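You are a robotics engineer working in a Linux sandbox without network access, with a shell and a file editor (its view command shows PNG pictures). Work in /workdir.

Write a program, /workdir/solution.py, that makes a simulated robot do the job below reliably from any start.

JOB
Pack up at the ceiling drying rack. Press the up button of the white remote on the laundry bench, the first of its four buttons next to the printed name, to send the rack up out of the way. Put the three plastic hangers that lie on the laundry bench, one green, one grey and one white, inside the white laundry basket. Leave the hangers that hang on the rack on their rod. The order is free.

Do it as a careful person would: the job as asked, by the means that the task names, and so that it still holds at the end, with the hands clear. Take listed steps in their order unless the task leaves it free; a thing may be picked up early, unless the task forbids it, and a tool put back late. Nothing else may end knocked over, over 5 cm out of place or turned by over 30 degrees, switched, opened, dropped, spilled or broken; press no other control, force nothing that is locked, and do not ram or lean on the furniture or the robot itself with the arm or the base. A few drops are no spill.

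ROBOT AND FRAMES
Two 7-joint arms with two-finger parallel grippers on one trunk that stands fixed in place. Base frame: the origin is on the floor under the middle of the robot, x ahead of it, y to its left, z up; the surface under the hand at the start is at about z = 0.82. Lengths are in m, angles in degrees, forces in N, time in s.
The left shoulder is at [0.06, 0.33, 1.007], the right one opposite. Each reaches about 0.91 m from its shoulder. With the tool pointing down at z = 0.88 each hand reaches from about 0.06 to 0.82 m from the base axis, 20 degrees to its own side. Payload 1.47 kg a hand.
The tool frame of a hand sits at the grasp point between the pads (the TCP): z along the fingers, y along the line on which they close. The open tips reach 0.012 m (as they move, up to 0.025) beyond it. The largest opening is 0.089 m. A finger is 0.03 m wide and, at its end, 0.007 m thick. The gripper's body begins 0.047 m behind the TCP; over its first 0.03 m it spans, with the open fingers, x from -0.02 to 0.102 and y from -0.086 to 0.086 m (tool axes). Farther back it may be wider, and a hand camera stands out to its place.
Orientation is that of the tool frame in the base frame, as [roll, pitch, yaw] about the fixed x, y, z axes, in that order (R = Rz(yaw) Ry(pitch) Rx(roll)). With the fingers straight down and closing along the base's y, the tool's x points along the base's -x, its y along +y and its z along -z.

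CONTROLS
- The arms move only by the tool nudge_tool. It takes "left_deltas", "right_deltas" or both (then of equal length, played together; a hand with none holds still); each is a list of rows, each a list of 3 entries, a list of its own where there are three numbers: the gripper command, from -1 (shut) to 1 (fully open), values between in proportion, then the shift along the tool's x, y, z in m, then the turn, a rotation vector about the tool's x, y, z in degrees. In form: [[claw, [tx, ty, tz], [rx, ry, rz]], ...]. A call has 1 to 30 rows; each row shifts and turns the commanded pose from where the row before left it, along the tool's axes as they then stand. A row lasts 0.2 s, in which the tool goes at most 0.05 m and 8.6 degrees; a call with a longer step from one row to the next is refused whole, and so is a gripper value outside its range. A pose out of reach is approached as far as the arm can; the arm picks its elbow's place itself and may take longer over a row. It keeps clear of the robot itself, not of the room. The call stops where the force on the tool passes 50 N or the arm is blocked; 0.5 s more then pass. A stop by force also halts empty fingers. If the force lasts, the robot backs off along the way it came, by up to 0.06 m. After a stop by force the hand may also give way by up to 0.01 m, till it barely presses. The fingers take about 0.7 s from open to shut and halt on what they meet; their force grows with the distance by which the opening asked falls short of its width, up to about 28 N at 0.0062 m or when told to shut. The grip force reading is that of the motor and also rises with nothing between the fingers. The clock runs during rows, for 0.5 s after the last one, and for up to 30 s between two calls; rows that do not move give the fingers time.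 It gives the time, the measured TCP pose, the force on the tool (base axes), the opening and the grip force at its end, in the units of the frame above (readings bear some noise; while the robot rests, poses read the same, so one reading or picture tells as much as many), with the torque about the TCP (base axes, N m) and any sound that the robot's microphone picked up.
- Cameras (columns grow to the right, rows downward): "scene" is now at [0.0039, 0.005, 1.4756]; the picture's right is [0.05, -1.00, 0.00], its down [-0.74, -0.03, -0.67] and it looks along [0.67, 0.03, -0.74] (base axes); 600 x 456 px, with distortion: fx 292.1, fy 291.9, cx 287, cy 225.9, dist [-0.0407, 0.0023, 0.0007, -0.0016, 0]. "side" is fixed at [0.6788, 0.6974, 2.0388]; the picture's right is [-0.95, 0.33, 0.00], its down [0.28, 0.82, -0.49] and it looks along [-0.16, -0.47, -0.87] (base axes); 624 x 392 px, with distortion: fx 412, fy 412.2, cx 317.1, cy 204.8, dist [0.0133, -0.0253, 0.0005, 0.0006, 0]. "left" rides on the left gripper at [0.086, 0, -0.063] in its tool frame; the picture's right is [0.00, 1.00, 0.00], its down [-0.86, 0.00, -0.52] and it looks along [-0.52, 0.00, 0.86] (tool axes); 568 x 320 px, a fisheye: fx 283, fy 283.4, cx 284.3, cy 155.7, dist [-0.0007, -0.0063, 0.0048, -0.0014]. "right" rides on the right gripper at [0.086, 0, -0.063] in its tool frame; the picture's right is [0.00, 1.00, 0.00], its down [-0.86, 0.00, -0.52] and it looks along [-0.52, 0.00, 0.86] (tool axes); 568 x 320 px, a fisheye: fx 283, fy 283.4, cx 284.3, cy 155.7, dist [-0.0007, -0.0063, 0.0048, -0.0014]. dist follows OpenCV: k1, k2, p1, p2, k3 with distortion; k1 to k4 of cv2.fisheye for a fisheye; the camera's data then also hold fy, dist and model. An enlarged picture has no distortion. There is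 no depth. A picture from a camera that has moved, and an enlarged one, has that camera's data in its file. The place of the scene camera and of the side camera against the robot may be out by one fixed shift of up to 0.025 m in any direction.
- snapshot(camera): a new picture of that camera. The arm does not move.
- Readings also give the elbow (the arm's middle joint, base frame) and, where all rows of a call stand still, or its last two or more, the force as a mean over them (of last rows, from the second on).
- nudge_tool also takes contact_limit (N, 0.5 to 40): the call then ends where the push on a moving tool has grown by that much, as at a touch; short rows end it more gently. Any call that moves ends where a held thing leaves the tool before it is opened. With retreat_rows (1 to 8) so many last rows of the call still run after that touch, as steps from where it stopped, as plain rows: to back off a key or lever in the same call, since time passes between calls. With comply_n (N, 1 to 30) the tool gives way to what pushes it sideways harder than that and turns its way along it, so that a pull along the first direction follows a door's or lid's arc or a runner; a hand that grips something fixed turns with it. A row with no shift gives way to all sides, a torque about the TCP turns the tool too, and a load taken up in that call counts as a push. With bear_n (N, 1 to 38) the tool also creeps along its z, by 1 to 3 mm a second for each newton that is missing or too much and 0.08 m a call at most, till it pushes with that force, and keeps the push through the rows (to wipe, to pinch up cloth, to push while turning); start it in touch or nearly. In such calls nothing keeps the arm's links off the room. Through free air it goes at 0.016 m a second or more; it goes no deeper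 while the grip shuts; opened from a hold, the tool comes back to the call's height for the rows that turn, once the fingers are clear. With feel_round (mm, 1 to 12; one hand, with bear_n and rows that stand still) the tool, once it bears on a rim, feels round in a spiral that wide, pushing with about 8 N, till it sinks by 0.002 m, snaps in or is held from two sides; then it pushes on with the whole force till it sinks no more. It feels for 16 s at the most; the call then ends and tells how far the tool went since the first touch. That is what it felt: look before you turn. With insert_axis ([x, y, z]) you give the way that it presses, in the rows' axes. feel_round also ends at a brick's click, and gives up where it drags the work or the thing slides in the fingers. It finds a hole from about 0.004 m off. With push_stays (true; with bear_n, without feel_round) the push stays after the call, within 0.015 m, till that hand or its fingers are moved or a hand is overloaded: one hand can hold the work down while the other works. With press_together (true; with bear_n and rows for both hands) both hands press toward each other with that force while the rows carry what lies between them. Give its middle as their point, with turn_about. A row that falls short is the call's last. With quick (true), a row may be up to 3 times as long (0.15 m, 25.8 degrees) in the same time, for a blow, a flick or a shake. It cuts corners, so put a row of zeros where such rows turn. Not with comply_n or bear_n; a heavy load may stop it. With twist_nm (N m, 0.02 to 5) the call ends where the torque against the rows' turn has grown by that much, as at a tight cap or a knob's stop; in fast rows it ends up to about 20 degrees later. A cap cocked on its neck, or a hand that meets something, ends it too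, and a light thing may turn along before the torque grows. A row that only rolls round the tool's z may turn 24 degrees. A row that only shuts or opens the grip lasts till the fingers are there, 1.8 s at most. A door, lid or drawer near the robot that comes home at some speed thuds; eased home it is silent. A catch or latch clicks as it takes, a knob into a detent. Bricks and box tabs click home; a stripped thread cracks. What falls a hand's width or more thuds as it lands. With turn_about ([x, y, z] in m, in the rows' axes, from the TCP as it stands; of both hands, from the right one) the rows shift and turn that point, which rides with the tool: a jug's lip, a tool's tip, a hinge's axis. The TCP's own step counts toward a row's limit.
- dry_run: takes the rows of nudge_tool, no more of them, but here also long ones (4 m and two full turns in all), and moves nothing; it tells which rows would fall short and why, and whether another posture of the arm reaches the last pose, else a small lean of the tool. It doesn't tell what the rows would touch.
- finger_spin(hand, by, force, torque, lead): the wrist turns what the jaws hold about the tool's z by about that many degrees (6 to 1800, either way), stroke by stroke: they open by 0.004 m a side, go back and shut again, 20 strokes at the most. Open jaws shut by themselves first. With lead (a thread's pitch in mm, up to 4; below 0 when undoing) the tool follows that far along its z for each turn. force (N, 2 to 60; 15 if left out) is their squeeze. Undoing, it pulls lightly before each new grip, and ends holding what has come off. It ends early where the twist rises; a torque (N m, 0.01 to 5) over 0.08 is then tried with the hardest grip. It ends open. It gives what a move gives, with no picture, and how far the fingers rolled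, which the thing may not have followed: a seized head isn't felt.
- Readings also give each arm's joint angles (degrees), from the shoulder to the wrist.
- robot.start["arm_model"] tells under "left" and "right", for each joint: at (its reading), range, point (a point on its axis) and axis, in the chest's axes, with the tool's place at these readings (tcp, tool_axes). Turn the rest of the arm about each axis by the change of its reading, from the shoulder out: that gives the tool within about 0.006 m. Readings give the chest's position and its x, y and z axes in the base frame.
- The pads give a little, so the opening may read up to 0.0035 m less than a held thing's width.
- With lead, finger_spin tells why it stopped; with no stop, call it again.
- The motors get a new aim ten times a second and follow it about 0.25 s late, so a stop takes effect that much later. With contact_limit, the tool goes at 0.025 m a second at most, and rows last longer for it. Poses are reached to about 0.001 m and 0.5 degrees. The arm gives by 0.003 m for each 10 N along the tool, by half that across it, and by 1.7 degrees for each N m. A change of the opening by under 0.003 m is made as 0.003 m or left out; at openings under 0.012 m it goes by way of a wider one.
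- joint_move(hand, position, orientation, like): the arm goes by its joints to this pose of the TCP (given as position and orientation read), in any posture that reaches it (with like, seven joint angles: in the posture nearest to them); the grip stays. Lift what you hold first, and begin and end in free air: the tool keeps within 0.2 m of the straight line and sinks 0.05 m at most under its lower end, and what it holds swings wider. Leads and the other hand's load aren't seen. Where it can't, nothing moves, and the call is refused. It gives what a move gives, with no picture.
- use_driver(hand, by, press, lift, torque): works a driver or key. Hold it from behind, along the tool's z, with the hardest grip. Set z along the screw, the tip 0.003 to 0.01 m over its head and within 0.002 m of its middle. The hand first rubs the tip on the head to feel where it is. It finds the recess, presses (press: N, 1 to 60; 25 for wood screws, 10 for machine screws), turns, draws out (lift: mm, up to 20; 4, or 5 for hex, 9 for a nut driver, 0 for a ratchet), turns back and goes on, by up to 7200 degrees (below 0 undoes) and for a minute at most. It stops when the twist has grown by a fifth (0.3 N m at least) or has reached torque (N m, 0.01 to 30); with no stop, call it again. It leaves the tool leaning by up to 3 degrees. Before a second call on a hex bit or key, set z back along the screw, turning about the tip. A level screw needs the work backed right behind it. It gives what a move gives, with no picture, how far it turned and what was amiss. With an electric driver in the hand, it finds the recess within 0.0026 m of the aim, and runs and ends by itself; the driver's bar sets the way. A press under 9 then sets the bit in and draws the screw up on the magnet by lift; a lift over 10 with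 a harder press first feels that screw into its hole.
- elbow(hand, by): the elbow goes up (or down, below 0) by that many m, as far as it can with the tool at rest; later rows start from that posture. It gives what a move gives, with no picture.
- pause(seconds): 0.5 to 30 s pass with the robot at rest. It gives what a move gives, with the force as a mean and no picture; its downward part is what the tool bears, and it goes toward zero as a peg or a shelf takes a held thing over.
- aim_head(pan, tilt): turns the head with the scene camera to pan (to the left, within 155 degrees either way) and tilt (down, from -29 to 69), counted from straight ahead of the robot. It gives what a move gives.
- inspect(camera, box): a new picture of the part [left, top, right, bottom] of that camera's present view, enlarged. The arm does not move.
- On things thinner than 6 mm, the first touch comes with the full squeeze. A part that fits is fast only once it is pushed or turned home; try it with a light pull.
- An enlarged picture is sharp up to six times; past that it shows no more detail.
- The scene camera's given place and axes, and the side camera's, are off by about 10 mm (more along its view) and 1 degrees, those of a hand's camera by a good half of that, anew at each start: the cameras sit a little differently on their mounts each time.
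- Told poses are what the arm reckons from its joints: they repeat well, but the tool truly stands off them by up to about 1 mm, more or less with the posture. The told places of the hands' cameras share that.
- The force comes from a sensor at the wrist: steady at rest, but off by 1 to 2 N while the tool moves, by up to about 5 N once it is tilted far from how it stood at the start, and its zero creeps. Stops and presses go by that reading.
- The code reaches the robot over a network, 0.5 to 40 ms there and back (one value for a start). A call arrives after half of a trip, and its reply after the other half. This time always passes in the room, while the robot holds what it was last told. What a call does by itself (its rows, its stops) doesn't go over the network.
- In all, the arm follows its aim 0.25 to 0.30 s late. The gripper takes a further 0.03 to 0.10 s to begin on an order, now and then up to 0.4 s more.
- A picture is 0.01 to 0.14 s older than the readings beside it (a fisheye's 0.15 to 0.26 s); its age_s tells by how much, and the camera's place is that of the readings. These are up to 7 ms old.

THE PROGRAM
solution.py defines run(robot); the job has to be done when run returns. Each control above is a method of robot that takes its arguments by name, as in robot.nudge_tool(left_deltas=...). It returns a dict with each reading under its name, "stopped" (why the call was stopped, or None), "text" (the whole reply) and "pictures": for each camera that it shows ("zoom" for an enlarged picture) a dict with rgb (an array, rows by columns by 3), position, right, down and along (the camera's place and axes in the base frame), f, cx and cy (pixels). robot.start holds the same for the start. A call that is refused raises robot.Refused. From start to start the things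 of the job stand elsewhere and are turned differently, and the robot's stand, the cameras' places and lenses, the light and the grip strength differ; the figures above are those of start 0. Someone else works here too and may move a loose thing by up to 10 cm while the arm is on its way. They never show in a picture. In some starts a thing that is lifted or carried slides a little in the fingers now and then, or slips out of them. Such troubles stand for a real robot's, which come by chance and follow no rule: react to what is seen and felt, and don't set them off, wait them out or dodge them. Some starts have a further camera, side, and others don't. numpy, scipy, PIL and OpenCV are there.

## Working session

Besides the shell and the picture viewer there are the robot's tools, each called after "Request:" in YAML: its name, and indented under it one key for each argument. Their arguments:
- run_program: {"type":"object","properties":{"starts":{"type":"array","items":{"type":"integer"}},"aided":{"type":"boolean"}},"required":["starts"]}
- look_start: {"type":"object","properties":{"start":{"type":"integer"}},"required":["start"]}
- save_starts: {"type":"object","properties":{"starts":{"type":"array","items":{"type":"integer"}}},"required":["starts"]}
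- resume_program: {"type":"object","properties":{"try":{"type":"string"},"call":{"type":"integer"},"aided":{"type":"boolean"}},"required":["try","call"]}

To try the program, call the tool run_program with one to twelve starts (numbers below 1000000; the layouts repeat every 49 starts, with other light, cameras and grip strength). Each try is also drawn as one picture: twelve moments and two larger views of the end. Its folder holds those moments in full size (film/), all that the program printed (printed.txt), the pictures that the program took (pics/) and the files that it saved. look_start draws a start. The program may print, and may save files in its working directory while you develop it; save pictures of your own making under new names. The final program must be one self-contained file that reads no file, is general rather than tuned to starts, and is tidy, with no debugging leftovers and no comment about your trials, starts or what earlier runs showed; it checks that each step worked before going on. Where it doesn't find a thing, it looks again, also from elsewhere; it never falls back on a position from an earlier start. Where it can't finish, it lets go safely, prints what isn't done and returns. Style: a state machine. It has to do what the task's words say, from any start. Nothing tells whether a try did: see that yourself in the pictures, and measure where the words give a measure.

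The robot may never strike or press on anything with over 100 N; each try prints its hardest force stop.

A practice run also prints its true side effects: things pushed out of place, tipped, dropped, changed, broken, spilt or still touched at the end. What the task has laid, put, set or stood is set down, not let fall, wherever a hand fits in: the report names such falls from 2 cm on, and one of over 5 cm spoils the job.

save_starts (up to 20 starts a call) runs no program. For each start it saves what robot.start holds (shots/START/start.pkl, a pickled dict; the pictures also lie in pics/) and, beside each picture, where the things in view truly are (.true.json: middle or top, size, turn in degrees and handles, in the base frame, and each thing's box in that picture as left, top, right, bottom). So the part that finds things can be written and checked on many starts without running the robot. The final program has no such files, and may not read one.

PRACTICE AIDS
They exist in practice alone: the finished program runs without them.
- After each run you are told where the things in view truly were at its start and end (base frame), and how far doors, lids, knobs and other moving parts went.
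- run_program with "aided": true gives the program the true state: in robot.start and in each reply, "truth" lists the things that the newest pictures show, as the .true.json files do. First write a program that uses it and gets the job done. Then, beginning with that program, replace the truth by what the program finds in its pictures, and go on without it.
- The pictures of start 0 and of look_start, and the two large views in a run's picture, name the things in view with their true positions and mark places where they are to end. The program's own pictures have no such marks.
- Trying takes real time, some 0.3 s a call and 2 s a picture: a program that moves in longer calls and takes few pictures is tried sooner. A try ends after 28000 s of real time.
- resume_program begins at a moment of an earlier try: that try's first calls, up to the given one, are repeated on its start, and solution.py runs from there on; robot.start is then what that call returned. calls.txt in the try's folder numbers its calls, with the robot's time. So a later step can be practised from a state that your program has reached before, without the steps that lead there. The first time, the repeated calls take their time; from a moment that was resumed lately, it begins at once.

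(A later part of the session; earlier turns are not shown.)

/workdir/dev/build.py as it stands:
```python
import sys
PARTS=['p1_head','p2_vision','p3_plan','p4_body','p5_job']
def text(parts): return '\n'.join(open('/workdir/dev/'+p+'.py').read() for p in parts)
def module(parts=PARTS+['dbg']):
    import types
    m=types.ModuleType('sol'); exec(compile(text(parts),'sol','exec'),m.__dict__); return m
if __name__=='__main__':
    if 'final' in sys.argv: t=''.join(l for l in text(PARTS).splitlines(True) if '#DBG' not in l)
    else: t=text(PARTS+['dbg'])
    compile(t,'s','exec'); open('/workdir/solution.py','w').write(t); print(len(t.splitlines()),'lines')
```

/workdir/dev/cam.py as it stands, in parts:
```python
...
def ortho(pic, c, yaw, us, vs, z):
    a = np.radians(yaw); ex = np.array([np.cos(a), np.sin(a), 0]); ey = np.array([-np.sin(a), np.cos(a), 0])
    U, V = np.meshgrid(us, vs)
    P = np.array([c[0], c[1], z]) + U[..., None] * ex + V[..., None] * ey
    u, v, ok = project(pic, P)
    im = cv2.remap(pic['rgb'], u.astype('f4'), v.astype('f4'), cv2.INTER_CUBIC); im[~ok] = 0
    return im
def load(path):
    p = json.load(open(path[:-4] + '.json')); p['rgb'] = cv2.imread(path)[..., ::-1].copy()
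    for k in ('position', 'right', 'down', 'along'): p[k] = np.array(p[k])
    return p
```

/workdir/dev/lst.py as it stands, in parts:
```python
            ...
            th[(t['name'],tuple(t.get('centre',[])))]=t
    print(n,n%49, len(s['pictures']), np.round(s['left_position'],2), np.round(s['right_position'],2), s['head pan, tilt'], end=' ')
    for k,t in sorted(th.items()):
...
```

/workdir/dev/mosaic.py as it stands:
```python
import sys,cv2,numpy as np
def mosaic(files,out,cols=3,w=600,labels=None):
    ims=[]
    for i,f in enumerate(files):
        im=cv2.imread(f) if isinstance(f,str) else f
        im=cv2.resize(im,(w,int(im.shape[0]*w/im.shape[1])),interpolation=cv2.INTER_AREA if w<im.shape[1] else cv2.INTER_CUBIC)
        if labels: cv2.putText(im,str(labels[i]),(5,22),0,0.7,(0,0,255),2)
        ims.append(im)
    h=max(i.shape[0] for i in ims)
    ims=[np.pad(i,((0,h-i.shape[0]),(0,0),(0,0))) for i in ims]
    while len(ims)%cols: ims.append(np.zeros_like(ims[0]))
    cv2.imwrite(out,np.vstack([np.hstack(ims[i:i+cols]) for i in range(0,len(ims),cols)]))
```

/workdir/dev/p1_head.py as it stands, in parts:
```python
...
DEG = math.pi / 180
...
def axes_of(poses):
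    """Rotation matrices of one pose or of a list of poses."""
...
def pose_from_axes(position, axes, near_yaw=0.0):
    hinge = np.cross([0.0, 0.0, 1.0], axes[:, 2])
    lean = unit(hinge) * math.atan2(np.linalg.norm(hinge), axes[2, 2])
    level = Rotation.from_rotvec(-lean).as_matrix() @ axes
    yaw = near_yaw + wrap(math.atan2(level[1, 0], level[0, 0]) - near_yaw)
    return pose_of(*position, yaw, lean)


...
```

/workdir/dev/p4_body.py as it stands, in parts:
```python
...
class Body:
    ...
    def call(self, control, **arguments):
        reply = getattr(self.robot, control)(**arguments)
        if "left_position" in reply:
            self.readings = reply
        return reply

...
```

Request:
run_program:
  starts: [0,1,2,3,4,5]
  aided: true

```text
start 0: the program ran to its end; ended at 179 s after 88 calls; force stops 0; side effects: none; picture: runs/011_start0/film.png
truly, at the start (base frame, m): plastic hanger middle [0.492, -0.424, 0.823], turned -86.0 degrees; laundry basket middle [0.56, 0.016, 0.955], turned -174.0 degrees; plastic hanger middle [0.721, -0.398, 0.823], turned -86.0 degrees; plastic hanger middle [0.461, 0.436, 0.823], turned -86.0 degrees
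truly, at the end (base frame, m): rack up button middle [0.675, 0.328, 0.836], slid to -0.0 (shut 0.0, open 0.002); plastic hanger middle [0.563, 0.0, 0.834], turned -174.0 degrees; laundry basket middle [0.56, 0.016, 0.955], turned -174.0 degrees; plastic hanger middle [0.565, -0.001, 0.84], turned -175.0 degrees; plastic hanger middle [0.561, 0.032, 0.827], turned 9.0 degrees; rack light button middle [0.601, 0.323, 0.836], slid to -0.0 (shut 0.0, open 0.002); rack down button middle [0.626, 0.325, 0.836], slid to -0.0 (shut 0.0, open 0.002); rack stop button middle [0.65, 0.326, 0.836], slid to -0.0 (shut 0.0, open 0.002); drying rack remote middle [0.642, 0.318, 0.827], turned -86.0 degrees
truly, parts that move: rack up button slides from 0 (shut) to 2 (open) mm: -0 at the start, -0 to 1.3 on the way, -0 at the end; rack light button slides from 0 (shut) to 2 (open) mm: -0 at the start, -0 to -0 on the way, -0 at the end; rack down button slides from 0 (shut) to 2 (open) mm: -0 at the start, -0 to -0 on the way, -0 at the end; rack stop button slides from 0 (shut) to 2 (open) mm: -0 at the start, -0 to -0 on the way, -0 at the end; fan swing button slides from 0 (shut) to 2 (open) mm: -0 at the start, -0 to -0 on the way, -0 at the end; fan speed button slides from 0 (shut) to 2 (open) mm: -0 at the start, -0 to -0 on the way, -0 at the end; fan remote power button slides from 0 (shut) to 2 (open) mm: -0 at the start, -0 to -0 on the way, -0 at the end; peg jaw turns from 0 (shut) to 16 (open) degrees: -0 at the start, -0 to -0 on the way, -0 at the end
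 -1.  0.] 0.5'), (array([ 0.721, -0.399,  0.823,  4.791]), 0.76, 'err [-0. -1.  0.] 0.5')]
== 95.2 AIM_AT_HANGER left
   grip [ 0.083 -0.024  0.023  2.845] hangers [(array([ 0.493, -0.423,  0.823,  4.792]), 0.66, 'err [1. 1. 0.] 0.6')]
== 101.8 GRASP right
   touch 0.8446
   gap 0.0159 true [ 0.086  0.001 -0.022] yaw -163 tilt 90 span 0.006
== 107.9 LIFT right
   in hand [ 0.088  0.001 -0.022 -2.835 -0.052 -0.   ] 0.4175523288027219 true [ 0.086  0.001 -0.022] yaw -163 tilt 90 span 0.008
== 109.9 CARRY right
   room 0.018037037037036976 0.0159 true [ 0.087 -0.001 -0.022] yaw -164 tilt 90 span 0.009
   basket [0.561 0.016 1.09  0.11 ] score 0.61 moved 0.001 err [0.65  0.169] 0.3
    true [ 0.087 -0.002 -0.023] yaw -164 tilt 90 span 0.009
== 116.8 SET_DOWN right
   low 0.0159 true [ 0.087 -0.001 -0.022] yaw -164 tilt 90 span 0.008
   down 0.0054 0.0159 true [ 0.079  0.03  -0.029] yaw 19 tilt 90 span 0.006
    [([0.563, 0.0, 0.834], -174.0, 89, [0.828, 0.839]), ([0.721, -0.398, 0.823], -86.0, 90, [0.82, 0.826]), ([0.561, 0.032, 0.827], 9.0, 90, [0.824, 0.83])]
== 127.9 FIND_HANGER right
   hangers []
   hangers [(array([ 0.72 , -0.399,  0.823,  4.792]), 0.76, 'err [-1. -1.  0.] 0.5')]
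== 132.3 AIM_AT_HANGER right
   grip [ 0.083 -0.024  0.023  2.845] hangers [(array([ 0.721, -0.396,  0.823,  4.792]), 0.64, 'err [0. 2. 0.] 0.6')]
== 139.4 GRASP right
   touch 0.8494
   gap 0.0 true [ 0.084 -0.    -0.027] yaw -163 tilt 90 span 0.006
== 146.6 AIM_AT_HANGER right
   grip [ 0.083 -0.024  0.023  2.845] hangers [(array([ 0.723, -0.396,  0.823,  4.791]), 0.64, 'err [1. 2. 0.] 0.5')]
== 147.8 GRASP right
   touch 0.8442
   gap 0.0159 true [ 0.085  0.001 -0.023] yaw -163 tilt 90 span 0.006
== 154.0 LIFT right
   in hand [ 0.089  0.    -0.025 -2.851 -0.03   0.055] 0.5333618834676986 true [ 0.088 -0.001 -0.026] yaw -164 tilt 90 span 0.022
== 156.0 CARRY right
   room 0.01402362033224401 0.0147 true [ 0.09  -0.002 -0.026] yaw -165 tilt 90 span 0.027
   basket [0.561 0.016 1.09  0.108] score 0.60 moved 0.002 err [0.658 0.387] 0.2
    true [ 0.089 -0.002 -0.026] yaw -165 tilt 90 span 0.027
== 163.7 SET_DOWN right
   low 0.0147 true [ 0.09  -0.002 -0.027] yaw -164 tilt 90 span 0.026
   down 0.0122 0.0147 true [ 0.08   0.029 -0.036] yaw 20 tilt 90 span 0.006
    [([0.563, 0.0, 0.834], -174.0, 89, [0.828, 0.839]), ([0.565, -0.001, 0.84], -175.0, 89, [0.835, 0.845]), ([0.561, 0.032, 0.827], 9.0, 90, [0.824, 0.83])]
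== 174.3 VERIFY right
== 174.3 FINISH right
rack True packed 3

start 1: the program ran to its end; ended at 179 s after 84 calls; force stops 0; side effects: none; picture: runs/011_start1/film.png
truly, at the start (base frame, m): rack up button middle [0.76, 0.334, 0.836], slid to -0.0 (shut 0.0, open 0.002); plastic hanger middle [0.503, -0.397, 0.823], turned -92.0 degrees; laundry basket middle [0.619, 0.029, 0.955], turned 179.0 degrees; plastic hanger middle [0.733, -0.393, 0.823], turned -92.0 degrees; plastic hanger middle [0.557, 0.462, 0.823], turned -92.0 degrees
truly, at the end (base frame, m): rack up button middle [0.76, 0.334, 0.836], slid to -0.0 (shut 0.0, open 0.002); plastic hanger middle [0.621, 0.013, 0.834], turned 176.0 degrees; laundry basket middle [0.619, 0.029, 0.955], turned 179.0 degrees; plastic hanger middle [0.622, 0.014, 0.84], turned 178.0 degrees; plastic hanger middle [0.621, 0.044, 0.827], turned 0.0 degrees; rack light button middle [0.685, 0.336, 0.836], slid to -0.0 (shut 0.0, open 0.002); rack down button middle [0.71, 0.336, 0.836], slid to -0.0 (shut 0.0, open 0.002)
truly, parts that move: rack up button slides from 0 (shut) to 2 (open) mm: -0 at the start, -0 to 1.1 on the way, -0 at the end; rack light button slides from 0 (shut) to 2 (open) mm: -0 at the start, -0 to -0 on the way, -0 at the end; rack down button slides from 0 (shut) to 2 (open) mm: -0 at the start, -0 to -0 on the way, -0 at the end; rack stop button slides from 0 (shut) to 2 (open) mm: -0 at the start, -0 to -0 on the way, -0 at the end; fan swing button slides from 0 (shut) to 2 (open) mm: -0 at the start, -0 to -0 on the way, -0 at the end; fan speed button slides from 0 (shut) to 2 (open) mm: -0 at the start, -0 to -0 on the way, -0 at the end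; fan remote power button slides from 0 (shut) to 2 (open) mm: -0 at the start, -0 to -0 on the way, -0 at the end; peg jaw turns from 0 (shut) to 16 (open) degrees: -0 at the start, -0 to -0 on the way, -0 at the end
[-0.13  -0.038  0.023  0.314] hangers []
== 100.3 FIND_HANGER left
   hangers []
   hangers [(array([ 0.502, -0.394,  0.823,  4.677]), 0.78, 'err [-1.  3. -0.] -0.1'), (array([ 0.732, -0.393,  0.823,  4.676]), 0.75, 'err [-1.  0.  0.] -0.1')]
== 104.6 AIM_AT_HANGER left
   grip [ 0.083 -0.024  0.023  2.845] hangers [(array([ 0.504, -0.397,  0.823,  4.681]), 0.66, 'err [ 1. -0.  0.] 0.2')]
== 111.0 GRASP right
   touch 0.8446
   gap 0.0148 true [ 0.088 -0.    -0.022] yaw -163 tilt 90 span 0.006
== 117.2 LIFT right
   in hand [ 0.088  0.    -0.021 -2.851  0.002  0.002] 0.46179671352090146 true [ 0.088  0.    -0.022] yaw -163 tilt 90 span 0.007
== 119.2 CARRY right
   room 0.014371123998297639 0.014 true [ 0.089 -0.002 -0.037] yaw -165 tilt 93 span 0.055
   basket [ 0.619  0.029  1.09  -0.032] score 0.55 moved 0.002 err [0.005 0.109] -0.8
    true [ 0.09  -0.003 -0.037] yaw -165 tilt 93 span 0.055
== 126.0 SET_DOWN right
   low 0.014 true [ 0.089 -0.003 -0.036] yaw -165 tilt 92 span 0.069
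   down 0.0211 0.014 true [ 0.089 -0.002 -0.032] yaw -164 tilt 93 span 0.049
    [([0.62, 0.013, 0.834], 176.0, 89, [0.829, 0.839]), ([0.733, -0.393, 0.823], -92.0, 90, [0.82, 0.826]), ([0.621, 0.044, 0.827], 0.0, 90, [0.824, 0.83])]
== 136.6 FIND_HANGER right
   hangers []
   hangers [(array([ 0.732, -0.393,  0.823,  4.674]), 0.75, 'err [-1.  0.  0.] -0.2'), (array([ 0.53 , -0.278,  0.823,  1.529]), 0.45, 'err [-203.  115.    0.] 179.6')]
== 140.8 AIM_AT_HANGER right
   grip [ 0.083 -0.024  0.023  2.845] hangers [(array([ 0.734, -0.395,  0.823,  4.682]), 0.64, 'err [ 1. -2.  0.] 0.3')]
== 147.8 GRASP right
   touch 0.8446
   gap 0.0148 true [ 0.089 -0.    -0.023] yaw -164 tilt 90 span 0.006
== 154.0 LIFT right
   in hand [ 0.089 -0.001 -0.022 -2.863 -0.01   0.007] 0.604279523186388 true [ 0.089 -0.001 -0.023] yaw -164 tilt 90 span 0.007
== 156.0 CARRY right
   room 0.014076152710174691 0.0148 true [ 0.089 -0.001 -0.022] yaw -165 tilt 91 span 0.026
   basket [ 0.619  0.029  1.09  -0.031] score 0.54 moved 0.002 err [0.053 0.013] -0.8
    true [ 0.09  -0.002 -0.022] yaw -165 tilt 91 span 0.027
== 163.7 SET_DOWN right
   low 0.0148 true [ 0.09  -0.001 -0.023] yaw -165 tilt 90 span 0.010
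   down 0.0116 0.0148 true [ 0.079  0.027 -0.035] yaw 18 tilt 90 span 0.006
    [([0.621, 0.013, 0.834], 176.0, 89, [0.829, 0.839]), ([0.622, 0.014, 0.84], 178.0, 89, [0.835, 0.845]), ([0.621, 0.044, 0.827], 0.0, 90, [0.824, 0.83])]
== 175.0 VERIFY right
== 175.0 FINISH right
rack True packed 3

start 2: the program ran to its end; ended at 274 s after 186 calls; force stops 0; side effects: none; picture: runs/011_start2/film.png
truly, at the start (base frame, m): rack up button middle [0.698, 0.318, 0.836], slid to -0.0 (shut 0.0, open 0.002); plastic hanger middle [0.428, -0.409, 0.823], turned -93.0 degrees; laundry basket middle [0.555, 0.015, 0.955], turned 176.0 degrees; plastic hanger middle [0.658, -0.409, 0.823], turned -93.0 degrees; plastic hanger middle [0.497, 0.449, 0.823], turned -93.0 degrees
truly, at the end (base frame, m): rack up button middle [0.699, 0.317, 0.836], slid to -0.0 (shut 0.0, open 0.002); plastic hanger middle [0.432, -0.408, 0.823], turned -90.0 degrees; laundry basket middle [0.555, 0.015, 0.955], turned 176.0 degrees; plastic hanger middle [0.658, -0.409, 0.823], turned -93.0 degrees; plastic hanger middle [0.561, 0.029, 0.827], turned -1.0 degrees; rack light button middle [0.624, 0.321, 0.836], slid to -0.0 (shut 0.0, open 0.002); rack down button middle [0.649, 0.32, 0.836], slid to -0.0 (shut 0.0, open 0.002); peg jaw middle [0.668, -0.582, 0.825], turned to -0.0 degrees (shut 0.0, open 16.0); clothes peg middle [0.661, -0.588, 0.825], turned -18.0 degrees; rack stop button middle [0.674, 0.318, 0.836], slid to -0.0 (shut 0.0, open 0.002); drying rack remote middle [0.665, 0.311, 0.827], turned -93.0 degrees
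truly, parts that move: rack up button slides from 0 (shut) to 2 (open) mm: -0 at the start, -0 to 1 on the way, -0 at the end; rack light button slides from 0 (shut) to 2 (open) mm: -0 at the start, -0 to -0 on the way, -0 at the end; rack down button slides from 0 (shut) to 2 (open) mm: -0 at the start, -0 to -0 on the way, -0 at the end; rack stop button slides from 0 (shut) to 2 (open) mm: -0 at the start, -0 to -0 on the way, -0 at the end; peg jaw turns from 0 (shut) to 16 (open) degrees: -0 at the start, -0 to -0 on the way, -0 at the end; fan swing button slides from 0 (shut) to 2 (open) mm: -0 at the start, -0 to -0 on the way, -0 at the end; fan speed button slides from 0 (shut) to 2 (open) mm: -0 at the start, -0 to -0 on the way, -0 at the end; fan remote power button slides from 0 (shut) to 2 (open) mm: -0 at the start, -0 to -0 on the way, -0 at the end
 right
   touch 0.8495
   gap 0.0 true [ 0.085 -0.001 -0.027] yaw -162 tilt 90 span 0.006
== 193.2 AIM_AT_HANGER right
   grip [ 0.083 -0.024  0.023  2.845] hangers [(array([ 0.429, -0.407,  0.823,  4.673]), 0.73, 'err [0. 2. 0.] -0.3')]
== 194.4 GRASP right
   touch 0.8498
== 199.2 AIM_AT_HANGER right
   grip [ 0.083 -0.024  0.023  2.845] hangers [(array([ 0.429, -0.407,  0.823,  4.673]), 0.73, 'err [0. 2. 0.] -0.3')]
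== 200.4 GRASP right
   touch 0.8496
== 205.2 AIM_AT_HANGER right
   grip [ 0.083 -0.024  0.023  2.845] hangers [(array([ 0.43 , -0.407,  0.823,  4.673]), 0.73, 'err [-0.  2.  0.] -0.3')]
== 206.4 GRASP right
   touch 0.8497
== 211.2 AIM_AT_HANGER right
   grip [ 0.083 -0.024  0.023  2.845] hangers [(array([ 0.43 , -0.407,  0.823,  4.672]), 0.72, 'err [-0.  2.  0.] -0.3')]
== 212.4 GRASP right
   touch 0.8499
== 217.1 AIM_AT_HANGER right
   grip [ 0.083 -0.024  0.023  2.845] hangers [(array([ 0.431, -0.407,  0.823,  4.672]), 0.73, 'err [1. 2. 0.] -0.3')]
== 218.3 GRASP right
   touch 0.8497
== 222.9 AIM_AT_HANGER right
   grip [ 0.083 -0.024  0.023  2.845] hangers [(array([ 0.431, -0.407,  0.823,  4.674]), 0.73, 'err [1. 2. 0.] -0.2')]
== 224.1 GRASP right
   touch 0.8498
== 228.8 AIM_AT_HANGER right
   grip [ 0.083 -0.024  0.023  2.845] hangers [(array([ 0.43 , -0.407,  0.823,  4.671]), 0.73, 'err [0. 2. 0.] -0.3')]
== 230.0 GRASP right
   touch 0.8495
   gap 0.0 true [ 0.086 -0.    -0.027] yaw -163 tilt 90 span 0.006
== 237.1 AIM_AT_HANGER right
   grip [ 0.083 -0.024  0.023  2.845] hangers [(array([ 0.431, -0.406,  0.823,  4.685]), 0.73, 'err [0. 2. 0.] 0.4')]
== 238.3 GRASP right
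   touch 0.8496
== 243.0 AIM_AT_HANGER right
   grip [ 0.083 -0.024  0.023  2.845] hangers [(array([ 0.431, -0.406,  0.823,  4.684]), 0.73, 'err [-0.  3.  0.] 0.4')]
== 244.2 GRASP right
   touch 0.8497
== 248.7 AIM_AT_HANGER right
   grip [ 0.083 -0.024  0.023  2.845] hangers [(array([ 0.431, -0.407,  0.823,  4.685]), 0.74, 'err [-0.  2.  0.] 0.4')]
== 249.9 GRASP right
   touch 0.8495
   gap 0.0 true [ 0.085  0.001 -0.027] yaw -162 tilt 90 span 0.006
== 257.0 AIM_AT_HANGER right
   grip [ 0.083 -0.024  0.023  2.845] hangers [(array([ 0.431, -0.406,  0.823,  4.709]), 0.73, 'err [-0.  2.  0.] -0.2')]
== 258.2 GRASP right
   touch 0.8499
== 262.8 AIM_AT_HANGER right
   grip [ 0.083 -0.024  0.023  2.845] hangers [(array([ 0.431, -0.406,  0.823,  4.709]), 0.73, 'err [-0.  2.  0.] -0.2')]
== 263.9 GRASP right
   touch 0.8497
== 268.6 FINISH right
rack True packed 1

start 3: the program ran to its end; ended at 229 s after 158 calls; force stops 0; side effects: none; picture: runs/011_start3/film.png
truly, at the start (base frame, m): plastic hanger middle [0.445, -0.41, 0.823], turned -89.0 degrees; laundry basket middle [0.664, 0.035, 0.955], turned -2.0 degrees; plastic hanger middle [0.675, -0.398, 0.823], turned -89.0 degrees; plastic hanger middle [0.467, 0.45, 0.823], turned -89.0 degrees
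truly, at the end (base frame, m): rack up button middle [0.675, 0.33, 0.836], slid to -0.0 (shut 0.0, open 0.002); plastic hanger middle [0.445, -0.41, 0.823], turned -89.0 degrees; laundry basket middle [0.664, 0.035, 0.955], turned -2.0 degrees; plastic hanger middle [0.675, -0.398, 0.823], turned -89.0 degrees; plastic hanger middle [0.467, 0.45, 0.823], turned -89.0 degrees; rack light button middle [0.6, 0.33, 0.836], slid to -0.0 (shut 0.0, open 0.002); rack down button middle [0.625, 0.33, 0.836], slid to -0.0 (shut 0.0, open 0.002); rack stop button middle [0.65, 0.33, 0.836], slid to -0.0 (shut 0.0, open 0.002); drying rack remote middle [0.641, 0.322, 0.827], turned -89.0 degrees; peg jaw middle [0.694, -0.57, 0.825], turned to -0.0 degrees (shut 0.0, open 16.0); clothes peg middle [0.688, -0.576, 0.825], turned -14.0 degrees
truly, parts that move: peg jaw turns from 0 (shut) to 16 (open) degrees: -0 at the start, -0 to -0 on the way, -0 at the end; rack up button slides from 0 (shut) to 2 (open) mm: -0 at the start, -0 to -0 on the way, -0 at the end; rack light button slides from 0 (shut) to 2 (open) mm: -0 at the start, -0 to -0 on the way, -0 at the end; rack down button slides from 0 (shut) to 2 (open) mm: -0 at the start, -0 to -0 on the way, -0 at the end; rack stop button slides from 0 (shut) to 2 (open) mm: -0 at the start, -0 to -0 on the way, -0 at the end; fan swing button slides from 0 (shut) to 2 (open) mm: -0 at the start, -0 to -0 on the way, -0 at the end; fan speed button slides from 0 (shut) to 2 (open) mm: -0 at the start, -0 to -0 on the way, -0 at the end; fan remote power button slides from 0 (shut) to 2 (open) mm: -0 at the start, -0 to -0 on the way, -0 at the end
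64109 err [-1.234 10.039]
== 152.8 AIM_AT_BUTTON left
   remote [0.641 0.326 0.835 0.002] 0.5442434134014145 err [-0.466  4.318]
   remote [0.617 0.323 0.835 0.029] 0.37901133147166355 err [-24.99    2.854]
== 157.7 FIND_REMOTE left
   remote [0.641 0.331 0.835 0.004] 0.8166581900113613 err [-0.989 10.079]
== 161.2 AIM_AT_BUTTON left
   remote [0.641 0.325 0.835 0.009] 0.5391496937799038 err [-0.133  4.442]
   remote [0.617 0.325 0.835 0.005] 0.3839160868160237 err [-25.009   3.823]
== 166.1 FIND_REMOTE left
   remote [0.64  0.331 0.835 0.013] 0.802637593326966 err [-1.411 10.467]
== 169.5 AIM_AT_BUTTON left
   remote [0.642 0.326 0.835 0.01 ] 0.49884324454083157 err [0.242 4.896]
   remote [ 0.666  0.328  0.835 -0.019] 0.3711120293740113 err [24.641  6.053]
== 175.9 FIND_REMOTE left
   remote [0.641 0.331 0.835 0.005] 0.8176639271161452 err [-0.884 10.33 ]
== 179.2 AIM_AT_BUTTON left
   remote [0.641 0.326 0.835 0.009] 0.49368527483132335 err [-0.395  5.025]
   remote [0.617 0.324 0.835 0.035] 0.356977150936032 err [-25.032   3.609]
== 184.2 FIND_REMOTE left
   remote [0.641 0.334 0.835 0.006] 0.7981107026888757 err [-0.488 13.155]
== 187.6 AIM_AT_BUTTON left
   remote [0.641 0.326 0.835 0.012] 0.48196315196172407 err [-0.753  5.242]
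   remote [0.617 0.324 0.835 0.053] 0.37191629367796075 err [-24.717   4.54 ]
== 192.5 FIND_REMOTE left
   remote [0.64  0.332 0.835 0.005] 0.8051434260313921 err [-1.237 10.405]
== 195.8 AIM_AT_BUTTON left
   remote [0.641 0.327 0.835 0.016] 0.4847311168351852 err [-0.434  5.742]
   remote [0.617 0.325 0.835 0.006] 0.38783261543433534 err [-24.823   4.118]
== 200.7 FIND_REMOTE left
   remote [0.64  0.332 0.835 0.005] 0.8099587179540255 err [-1.321 10.474]
== 204.2 AIM_AT_BUTTON left
   remote [0.641 0.326 0.835 0.012] 0.4960325118011945 err [-0.533  5.039]
   remote [0.617 0.324 0.835 0.054] 0.3661726761748961 err [-24.654   4.775]
== 209.1 FIND_REMOTE left
   remote [0.64  0.332 0.835 0.008] 0.8044504518062917 err [-1.809 10.632]
== 212.6 AIM_AT_BUTTON left
   remote [0.641 0.325 0.835 0.003] 0.5511726503173521 err [-0.23   4.226]
   remote [0.617 0.325 0.835 0.016] 0.3839000839085283 err [-24.726   3.917]
== 217.6 FIND_REMOTE left
   remote [0.64  0.331 0.835 0.003] 0.8086725651870283 err [-1.19  10.246]
== 221.1 AIM_AT_BUTTON left
   remote [0.641 0.326 0.835 0.006] 0.4992579201564319 err [-0.205  4.954]
   remote [0.616 0.324 0.835 0.014] 0.39991925922411464 err [-25.208   3.169]
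== 226.0 FINISH left
rack False packed 0

start 4: the program ran to its end; ended at 203 s after 107 calls; force stops 0; side effects: none; picture: runs/011_start4/film.png
truly, at the start (base frame, m): plastic hanger middle [0.519, -0.399, 0.823], turned -85.0 degrees; laundry basket middle [0.673, 0.064, 0.955], turned 6.0 degrees; plastic hanger middle [0.748, -0.37, 0.823], turned -85.0 degrees; plastic hanger middle [0.478, 0.461, 0.823], turned -85.0 degrees
truly, at the end (base frame, m): rack up button middle [0.694, 0.356, 0.836], slid to -0.0 (shut 0.0, open 0.002); plastic hanger middle [0.673, 0.048, 0.834], turned -174.0 degrees; laundry basket middle [0.673, 0.064, 0.955], turned 6.0 degrees; plastic hanger middle [0.672, 0.047, 0.84], turned -174.0 degrees; plastic hanger middle [0.669, 0.076, 0.827], turned 8.0 degrees; rack light button middle [0.619, 0.35, 0.836], slid to -0.0 (shut 0.0, open 0.002); rack down button middle [0.644, 0.352, 0.836], slid to -0.0 (shut 0.0, open 0.002); rack stop button middle [0.669, 0.354, 0.836], slid to -0.0 (shut 0.0, open 0.002); drying rack remote middle [0.66, 0.346, 0.827], turned -85.0 degrees
truly, parts that move: rack up button slides from 0 (shut) to 2 (open) mm: -0 at the start, -0 to 1.1 on the way, -0 at the end; rack light button slides from 0 (shut) to 2 (open) mm: -0 at the start, -0 to -0 on the way, -0 at the end; rack down button slides from 0 (shut) to 2 (open) mm: -0 at the start, -0 to -0 on the way, -0 at the end; rack stop button slides from 0 (shut) to 2 (open) mm: -0 at the start, -0 to -0 on the way, -0 at the end; fan swing button slides from 0 (shut) to 2 (open) mm: -0 at the start, -0 to -0 on the way, -0 at the end; fan speed button slides from 0 (shut) to 2 (open) mm: -0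 at the start, -0 to -0 on the way, -0 at the end; fan remote power button slides from 0 (shut) to 2 (open) mm: -0 at the start, -0 to -0 on the way, -0 at the end; peg jaw turns from 0 (shut) to 16 (open) degrees: -0 at the start, -0 to -0 on the way, -0 at the end
, 'err [-0.  1.  0.] 0.3')]
== 121.1 GRASP right
   touch 0.8497
== 125.8 AIM_AT_HANGER right
   grip [ 0.083 -0.024  0.023  2.845] hangers [(array([ 0.52 , -0.396,  0.823,  4.806]), 0.7, 'err [-0.  1.  0.] 0.4')]
== 127.0 GRASP right
   touch 0.8447
   gap 0.016 true [ 0.086  0.001 -0.023] yaw -163 tilt 90 span 0.006
== 133.3 LIFT right
   in hand [ 0.086  0.002 -0.022 -2.831  0.002  0.001] 0.5035141271078777 true [ 0.086  0.    -0.022] yaw -163 tilt 90 span 0.007
== 135.2 CARRY right
   room 0.014217851327882655 0.016 true [ 0.086 -0.001 -0.023] yaw -163 tilt 93 span 0.049
   basket [0.67  0.061 1.09  0.117] score 0.62 moved 0.001 err [-2.952 -2.87 ] 0.7
    true [ 0.087 -0.001 -0.022] yaw -163 tilt 93 span 0.049
== 142.2 SET_DOWN right
   low 0.016 true [ 0.087  0.    -0.022] yaw -163 tilt 90 span 0.010
   down 0.0052 0.016 true [ 0.078  0.028 -0.029] yaw 19 tilt 90 span 0.006
    [([0.673, 0.048, 0.834], -174.0, 89, [0.829, 0.839]), ([0.748, -0.37, 0.823], -85.0, 90, [0.82, 0.826]), ([0.669, 0.076, 0.827], 8.0, 90, [0.824, 0.83])]
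== 154.6 FIND_HANGER right
   hangers []
   hangers [(array([ 0.746, -0.371,  0.823,  4.808]), 0.76, 'err [-2. -1.  0.] 0.5'), (array([ 0.533, -0.306,  0.823,  1.658]), 0.44, 'err [-215.   64.    0.] 180.0')]
== 159.0 AIM_AT_HANGER right
   grip [ 0.083 -0.024  0.023  2.845] hangers [(array([ 0.746, -0.367,  0.823,  4.808]), 0.68, 'err [-2.  3.  0.] 0.5')]
== 166.0 GRASP right
   touch 0.8496
== 170.7 AIM_AT_HANGER right
   grip [ 0.083 -0.024  0.023  2.845] hangers [(array([ 0.747, -0.368,  0.823,  4.805]), 0.69, 'err [-1.  2.  0.] 0.3')]
== 171.9 GRASP right
   touch 0.8445
   gap 0.016 true [ 0.086  0.001 -0.022] yaw -163 tilt 90 span 0.006
== 178.1 LIFT right
   in hand [ 0.087  0.002 -0.021 -2.832 -0.012 -0.003] 0.5944494947938797 true [ 0.086  0.    -0.023] yaw -163 tilt 90 span 0.008
== 180.1 CARRY right
   room 0.014131881247090736 0.016 true [ 0.087 -0.    -0.023] yaw -164 tilt 92 span 0.053
   basket [0.67  0.061 1.09  0.116] score 0.62 moved 0.000 err [-2.628 -2.783] 0.7
    true [ 0.087 -0.    -0.023] yaw -164 tilt 92 span 0.053
== 186.9 SET_DOWN right
   low 0.016 true [ 0.087  0.    -0.023] yaw -163 tilt 90 span 0.009
   down 0.0118 0.016 true [ 0.087  0.    -0.022] yaw -164 tilt 90 span 0.009
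    [([0.673, 0.048, 0.834], -174.0, 89, [0.829, 0.839]), ([0.672, 0.047, 0.84], -174.0, 89, [0.835, 0.845]), ([0.669, 0.076, 0.827], 8.0, 90, [0.824, 0.83])]
== 198.9 VERIFY right
== 198.9 FINISH right
rack True packed 3

start 5: the program ran to its end; ended at 211 s after 150 calls; force stops 0; side effects: none; picture: runs/011_start5/film.png
truly, at the start (base frame, m): rack up button middle [0.666, 0.398, 0.836], slid to -0.0 (shut 0.0, open 0.002); plastic hanger middle [0.505, -0.36, 0.823], turned -84.0 degrees; laundry basket middle [0.647, 0.09, 0.955], turned 9.0 degrees; plastic hanger middle [0.733, -0.327, 0.823], turned -84.0 degrees; plastic hanger middle [0.448, 0.499, 0.823], turned -84.0 degrees
truly, at the end (base frame, m): rack up button middle [0.666, 0.398, 0.836], slid to -0.0 (shut 0.0, open 0.002); plastic hanger middle [0.505, -0.36, 0.823], turned -84.0 degrees; laundry basket middle [0.647, 0.09, 0.955], turned 9.0 degrees; plastic hanger middle [0.733, -0.327, 0.823], turned -84.0 degrees; plastic hanger middle [0.453, 0.501, 0.823], turned -85.0 degrees; rack light button middle [0.592, 0.391, 0.836], slid to -0.0 (shut 0.0, open 0.002); rack down button middle [0.617, 0.393, 0.836], slid to -0.0 (shut 0.0, open 0.002); rack stop button middle [0.641, 0.396, 0.836], slid to -0.0 (shut 0.0, open 0.002); drying rack remote middle [0.633, 0.387, 0.827], turned -84.0 degrees
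truly, parts that move: rack up button slides from 0 (shut) to 2 (open) mm: -0 at the start, -0 to 1.5 on the way, -0 at the end; rack light button slides from 0 (shut) to 2 (open) mm: -0 at the start, -0 to -0 on the way, -0 at the end; rack down button slides from 0 (shut) to 2 (open) mm: -0 at the start, -0 to -0 on the way, -0 at the end; rack stop button slides from 0 (shut) to 2 (open) mm: -0 at the start, -0 to -0 on the way, -0 at the end; fan swing button slides from 0 (shut) to 2 (open) mm: -0 at the start, -0 to -0 on the way, -0 at the end; fan speed button slides from 0 (shut) to 2 (open) mm: -0 at the start, -0 to -0 on the way, -0 at the end; fan remote power button slides from 0 (shut) to 2 (open) mm: -0 at the start, -0 to -0 on the way, -0 at the end
, 0.499, 0.823, 4.811]), 0.67, 'err [ 3. -0.  0.] -0.3')]
== 124.5 GRASP left
   touch 0.8497
== 129.1 AIM_AT_HANGER left
   grip [-0.083 -0.024  0.023  0.297] hangers [(array([0.453, 0.499, 0.823, 4.811]), 0.68, 'err [ 3. -1.  0.] -0.4')]
== 130.2 GRASP left
   touch 0.8497
== 134.9 AIM_AT_HANGER left
   grip [-0.083 -0.024  0.023  0.297] hangers [(array([0.454, 0.499, 0.823, 4.81 ]), 0.67, 'err [ 4. -1.  0.] -0.4')]
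== 136.0 GRASP left
   touch 0.8498
== 140.6 AIM_AT_HANGER left
   grip [-0.083 -0.024  0.023  0.297] hangers [(array([0.454, 0.499, 0.823, 4.811]), 0.68, 'err [ 3. -1.  0.] -0.3')]
== 141.8 GRASP left
   touch 0.8496
== 146.4 AIM_AT_HANGER left
   grip [-0.083 -0.024  0.023  0.297] hangers [(array([0.454, 0.499, 0.823, 4.812]), 0.68, 'err [ 3. -2.  0.] -0.3')]
== 147.6 GRASP left
   touch 0.8497
== 152.0 AIM_AT_HANGER left
   grip [-0.083 -0.024  0.023  0.297] hangers [(array([0.454, 0.5  , 0.823, 4.813]), 0.68, 'err [ 3. -1.  0.] -0.2')]
== 153.1 GRASP left
   touch 0.8500
== 157.8 AIM_AT_HANGER left
   grip [-0.083 -0.024  0.023  0.297] hangers [(array([0.454, 0.5  , 0.823, 4.813]), 0.68, 'err [ 3. -1.  0.] -0.2')]
== 158.9 GRASP left
   touch 0.8498
== 163.5 AIM_AT_HANGER left
   grip [-0.083 -0.024  0.023  0.297] hangers [(array([0.454, 0.5  , 0.823, 4.811]), 0.68, 'err [ 2. -1.  0.] -0.4')]
== 164.7 GRASP left
   touch 0.8498
== 169.1 AIM_AT_HANGER left
   grip [-0.083 -0.024  0.023  0.297] hangers [(array([0.456, 0.498, 0.823, 4.808]), 0.67, 'err [ 4. -3.  0.] -0.5')]
== 170.3 GRASP left
   touch 0.8498
== 174.8 AIM_AT_HANGER left
   grip [-0.083 -0.024  0.023  0.297] hangers [(array([0.455, 0.5  , 0.823, 4.809]), 0.68, 'err [ 3. -1.  0.] -0.5')]
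== 175.9 GRASP left
   touch 0.8496
== 180.6 AIM_AT_HANGER left
   grip [-0.083 -0.024  0.023  0.297] hangers [(array([0.455, 0.5  , 0.823, 4.809]), 0.68, 'err [ 3. -1.  0.] -0.4')]
== 181.8 GRASP left
   touch 0.8498
== 187.1 AIM_AT_HANGER left
   grip [-0.083 -0.024  0.023  0.297] hangers [(array([0.455, 0.5  , 0.823, 4.811]), 0.67, 'err [ 3. -2.  0.] -0.3')]
== 189.0 GRASP left
   touch 0.8496
== 193.6 AIM_AT_HANGER left
   grip [-0.083 -0.024  0.023  0.297] hangers [(array([0.455, 0.5  , 0.823, 4.809]), 0.67, 'err [ 3. -2.  0.] -0.5')]
== 194.7 GRASP left
   touch 0.8498
== 199.4 AIM_AT_HANGER left
   grip [-0.083 -0.024  0.023  0.297] hangers [(array([0.456, 0.5  , 0.823, 4.809]), 0.67, 'err [ 3. -2.  0.] -0.5')]
== 200.6 GRASP left
   touch 0.8498
== 205.5 FINISH left
rack True packed 0
```

```bash
cd /workdir/dev; cat > t4.py <<'EOF'
from build import *; from cam import load, ortho; import cv2, numpy as np, glob, pickle
from mosaic import mosaic
m=module(); DEG=m.DEG
log=pickle.load(open('../runs/011_start2/log.pkl','rb'))
fs=sorted(glob.glob('../runs/011_start2/pics/*right.png')); print(fs[:8])
f=fs[4]; n=int(f.split('/')[-1][:3]); r=log[n][2]; p=load(f)
t=[t for t in r['truth'] if t['name']=='plastic hanger' and t['centre'][1]<-0.3 and t['centre'][0]<0.5][0]
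hp=m.pose_from_axes(r['right_position'],m.Rotation.from_euler('xyz',r['right_orientation'],degrees=True).as_matrix()*m.TOOL_FLIP)
p['position']=p['position']+m.axes_of(hp)@np.array([-6.035,2.872,5.567])/1000
us=np.arange(-0.01,0.23,0.00025); vs=np.arange(0.05,-0.13,-0.00025)
im=np.ascontiguousarray(ortho(p,t['centre'],t['yaw'],us,vs,0.824)[...,::-1])
for u in np.arange(0,0.22,0.02): x=int((u+0.01)/0.00025); cv2.line(im,(x,0),(x,12),(0,0,255),1); cv2.putText(im,'%d'%round(u*1000),(x,26),0,0.45,(0,0,255),1)
for v in np.arange(-0.12,0.05,0.02): y=int((0.05-v)/0.00025); cv2.line(im,(0,y),(12,y),(0,0,255),1); cv2.putText(im,'%d'%round(v*1000),(14,y+4),0,0.45,(0,0,255),1)
cv2.imwrite('m1.png',im)
fs=sorted(glob.glob('../runs/011_start3/pics/*left.png'))[1:5]; print(fs); mosaic(fs,'m2.png',2,760)
EOF
python t4.py; head -8 ../runs/011_start3/printed.txt
```

```text
['../runs/011_start2/pics/000_right.png', '../runs/011_start2/pics/003_right.png', '../runs/011_start2/pics/068_right.png', '../runs/011_start2/pics/071_right.png', '../runs/011_start2/pics/076_right.png', '../runs/011_start2/pics/082_right.png', '../runs/011_start2/pics/090_right.png', '../runs/011_start2/pics/098_right.png']
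['../runs/011_start3/pics/002_left.png', '../runs/011_start3/pics/011_left.png', '../runs/011_start3/pics/013_left.png', '../runs/011_start3/pics/016_left.png']
== 0.0 FIND_BASKET left
   calib left [-1.008 -1.224  0.901] 0.8451258840618924
   calib right [4.78  0.936 1.294] 0.8161399524306125
   basket [ 0.664  0.036  1.09  -0.049] 0.42334699538576215 err [-0.043  0.783] -0.8
   scene [-0.03  -0.005  0.006 -0.008] 0.36782049262629446
== 18.3 FIND_REMOTE left
   remote [0.641 0.331 0.835 0.005] 0.8124979234135764 err [-0.565 10.119]
== 18.3 AIM_AT_BUTTON left
```

View /workdir/dev/m1.png

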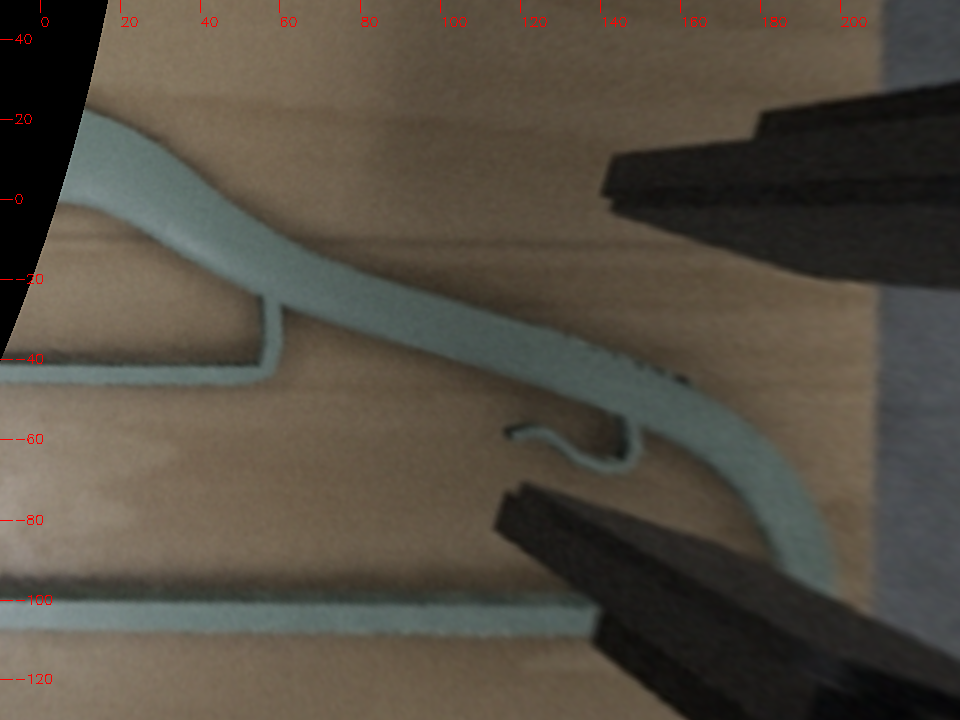

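View /workdir/dev/m2.png

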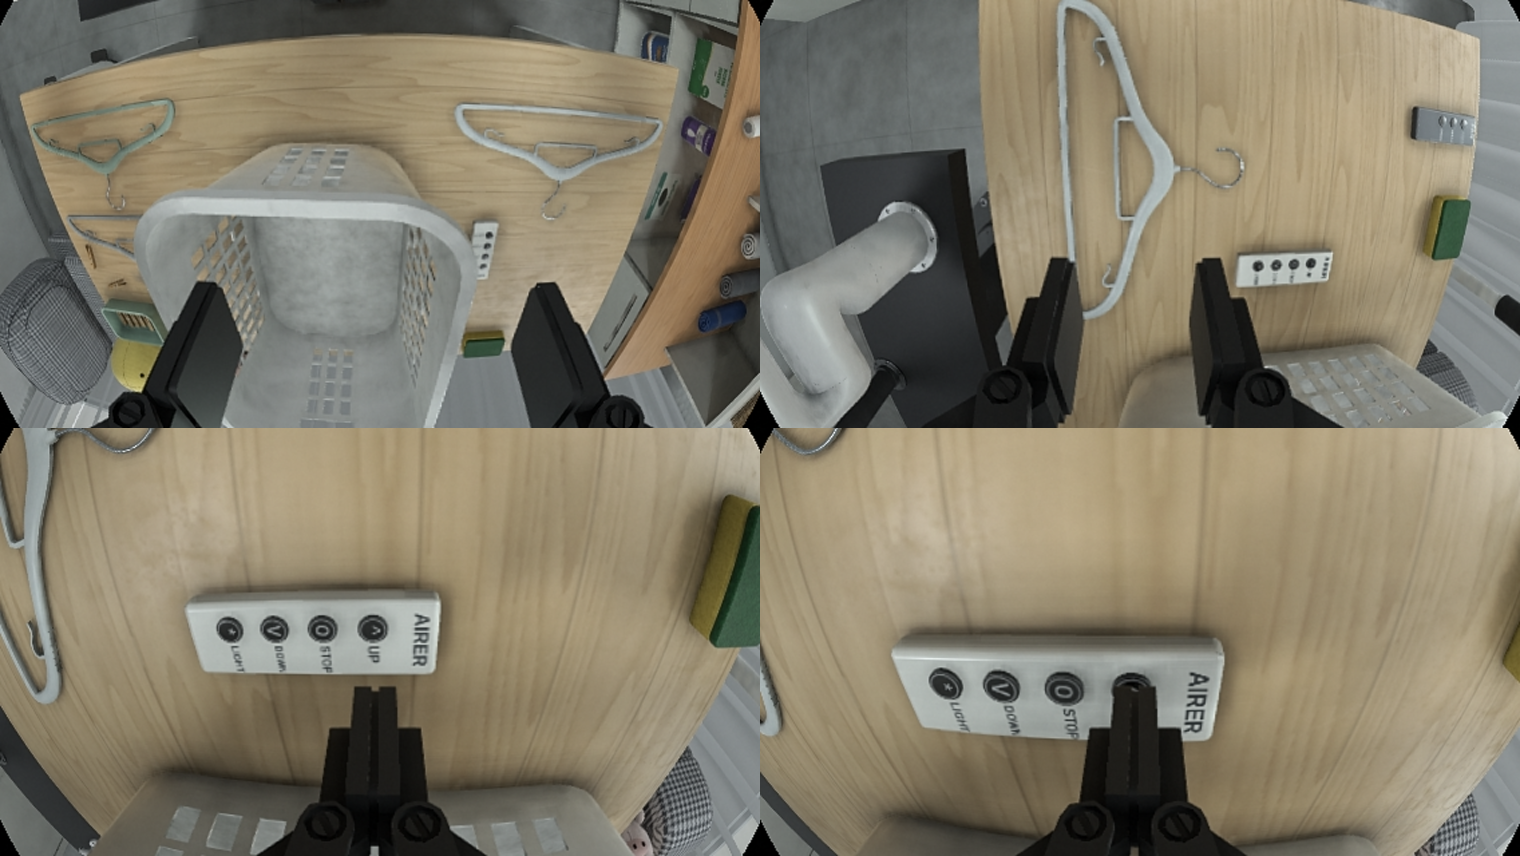

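```bash
cd /workdir/dev; cat > t5.py <<'EOF'
import glob,pickle,sys
from mosaic import mosaic
fs=[]
for r in ('011_start0','011_start1','011_start4'):
    log=pickle.load(open(f'../runs/{r}/log.pkl','rb'))
    for i,(n,kw,rep) in enumerate(log):
        if n=='snapshot' and kw['camera']!='scene' and i>6:
            h=kw['camera']; p=log[i-1][2].get(h+'_position') or log[i-2][2].get(h+'_position')
            if p and abs(p[1])<0.2 and (log[i-1][0]=='nudge_tool'): fs.append(f'../runs/{r}/pics/{i:03d}_{h}.png')
print(fs); mosaic(fs[:9],'m1.png',3,568)
EOF
python t5.py
```

```text
['../runs/011_start0/pics/041_left.png', '../runs/011_start0/pics/060_right.png', '../runs/011_start0/pics/087_right.png', '../runs/011_start1/pics/040_left.png', '../runs/011_start1/pics/063_right.png', '../runs/011_start1/pics/083_right.png', '../runs/011_start4/pics/046_left.png', '../runs/011_start4/pics/082_right.png', '../runs/011_start4/pics/106_right.png'][ WARN:0@0.016] global loadsave.cpp:275 findDecoder imread_('../runs/011_start0/pics/041_left.png'): can't open/read file: check file path/integrity
Traceback (most recent call last):
  File "/workdir/dev/t5.py", line 10, in <module>
    print(fs); mosaic(fs[:9],'m1.png',3,568)
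               ~~~~~~^^^^^^^^^^^^^^^^^^^^^^^
  File "/workdir/dev/mosaic.py", line 6, in mosaic
    im=cv2.resize(im,(w,int(im.shape[0]*w/im.shape[1])),interpolation=cv2.INTER_AREA if w<im.shape[1] else cv2.INTER_CUBIC)
                            ^^^^^^^^
AttributeError: 'NoneType' object has no attribute 'shape'
```

View /workdir/dev/m1.png

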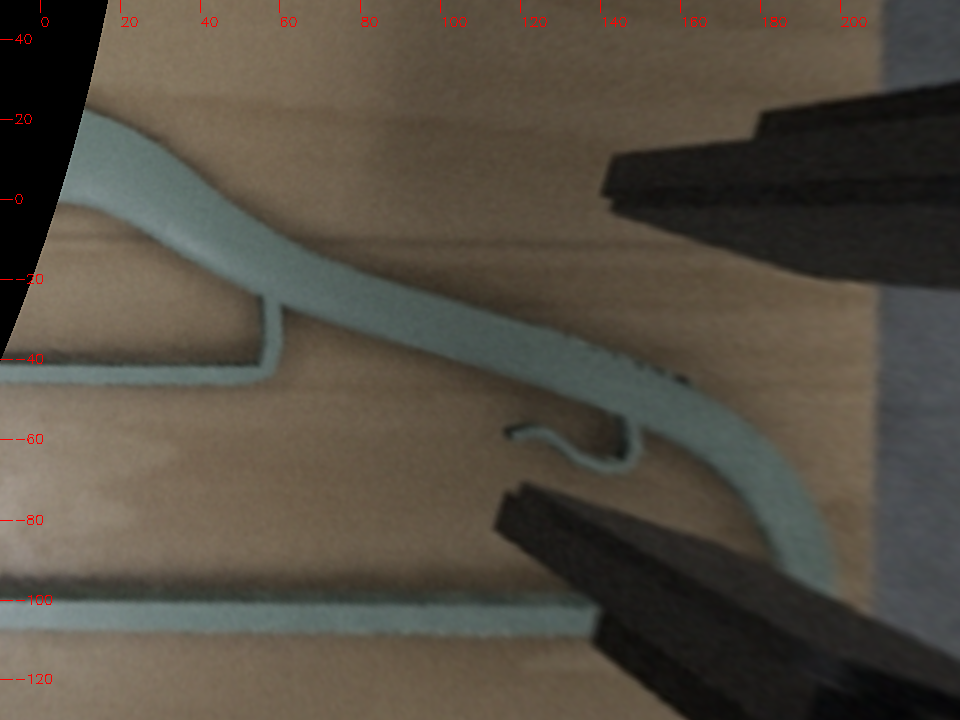

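```bash
cd /workdir/dev; ls ../runs/011_start0/pics/*.png | xargs -n1 basename | tr '\n' ' '; echo; grep snapshot ../runs/011_start0/calls.txt | cut -d' ' -f1 | tr '\n' ' '; python - <<'EOF'
import pickle
log=pickle.load(open('../runs/011_start0/log.pkl','rb'))
print([(i,kw['camera']) for i,(n,kw,r) in enumerate(log) if n=='snapshot'])
EOF
```

```text
000_left.png 000_right.png 000_scene.png 000_side.png 002_left.png 003_right.png 010_scene.png 011_left.png 013_left.png 016_left.png 025_scene.png 027_scene.png 029_left.png 032_left.png 039_left.png 043_scene.png 044_left.png 051_left.png 053_left.png 054_right.png 057_right.png 064_right.png 067_scene.png 068_right.png 074_right.png 077_left.png 078_right.png 081_right.png 089_right.png 096_right.png 099_scene.png 100_right.png 106_right.png 
2 3 8 9 11 13 20 22 24 26 32 35 36 41 43 44 46 52 54 55 60 62 63 65 72 78 81 82 87 [(2, 'left'), (3, 'right'), (8, 'scene'), (9, 'left'), (11, 'left'), (13, 'left'), (20, 'scene'), (22, 'scene'), (24, 'left'), (26, 'left'), (32, 'left'), (35, 'scene'), (36, 'left'), (41, 'left'), (43, 'left'), (44, 'right'), (46, 'right'), (52, 'right'), (54, 'scene'), (55, 'right'), (60, 'right'), (62, 'left'), (63, 'right'), (65, 'right'), (72, 'right'), (78, 'right'), (81, 'scene'), (82, 'right'), (87, 'right')]
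```

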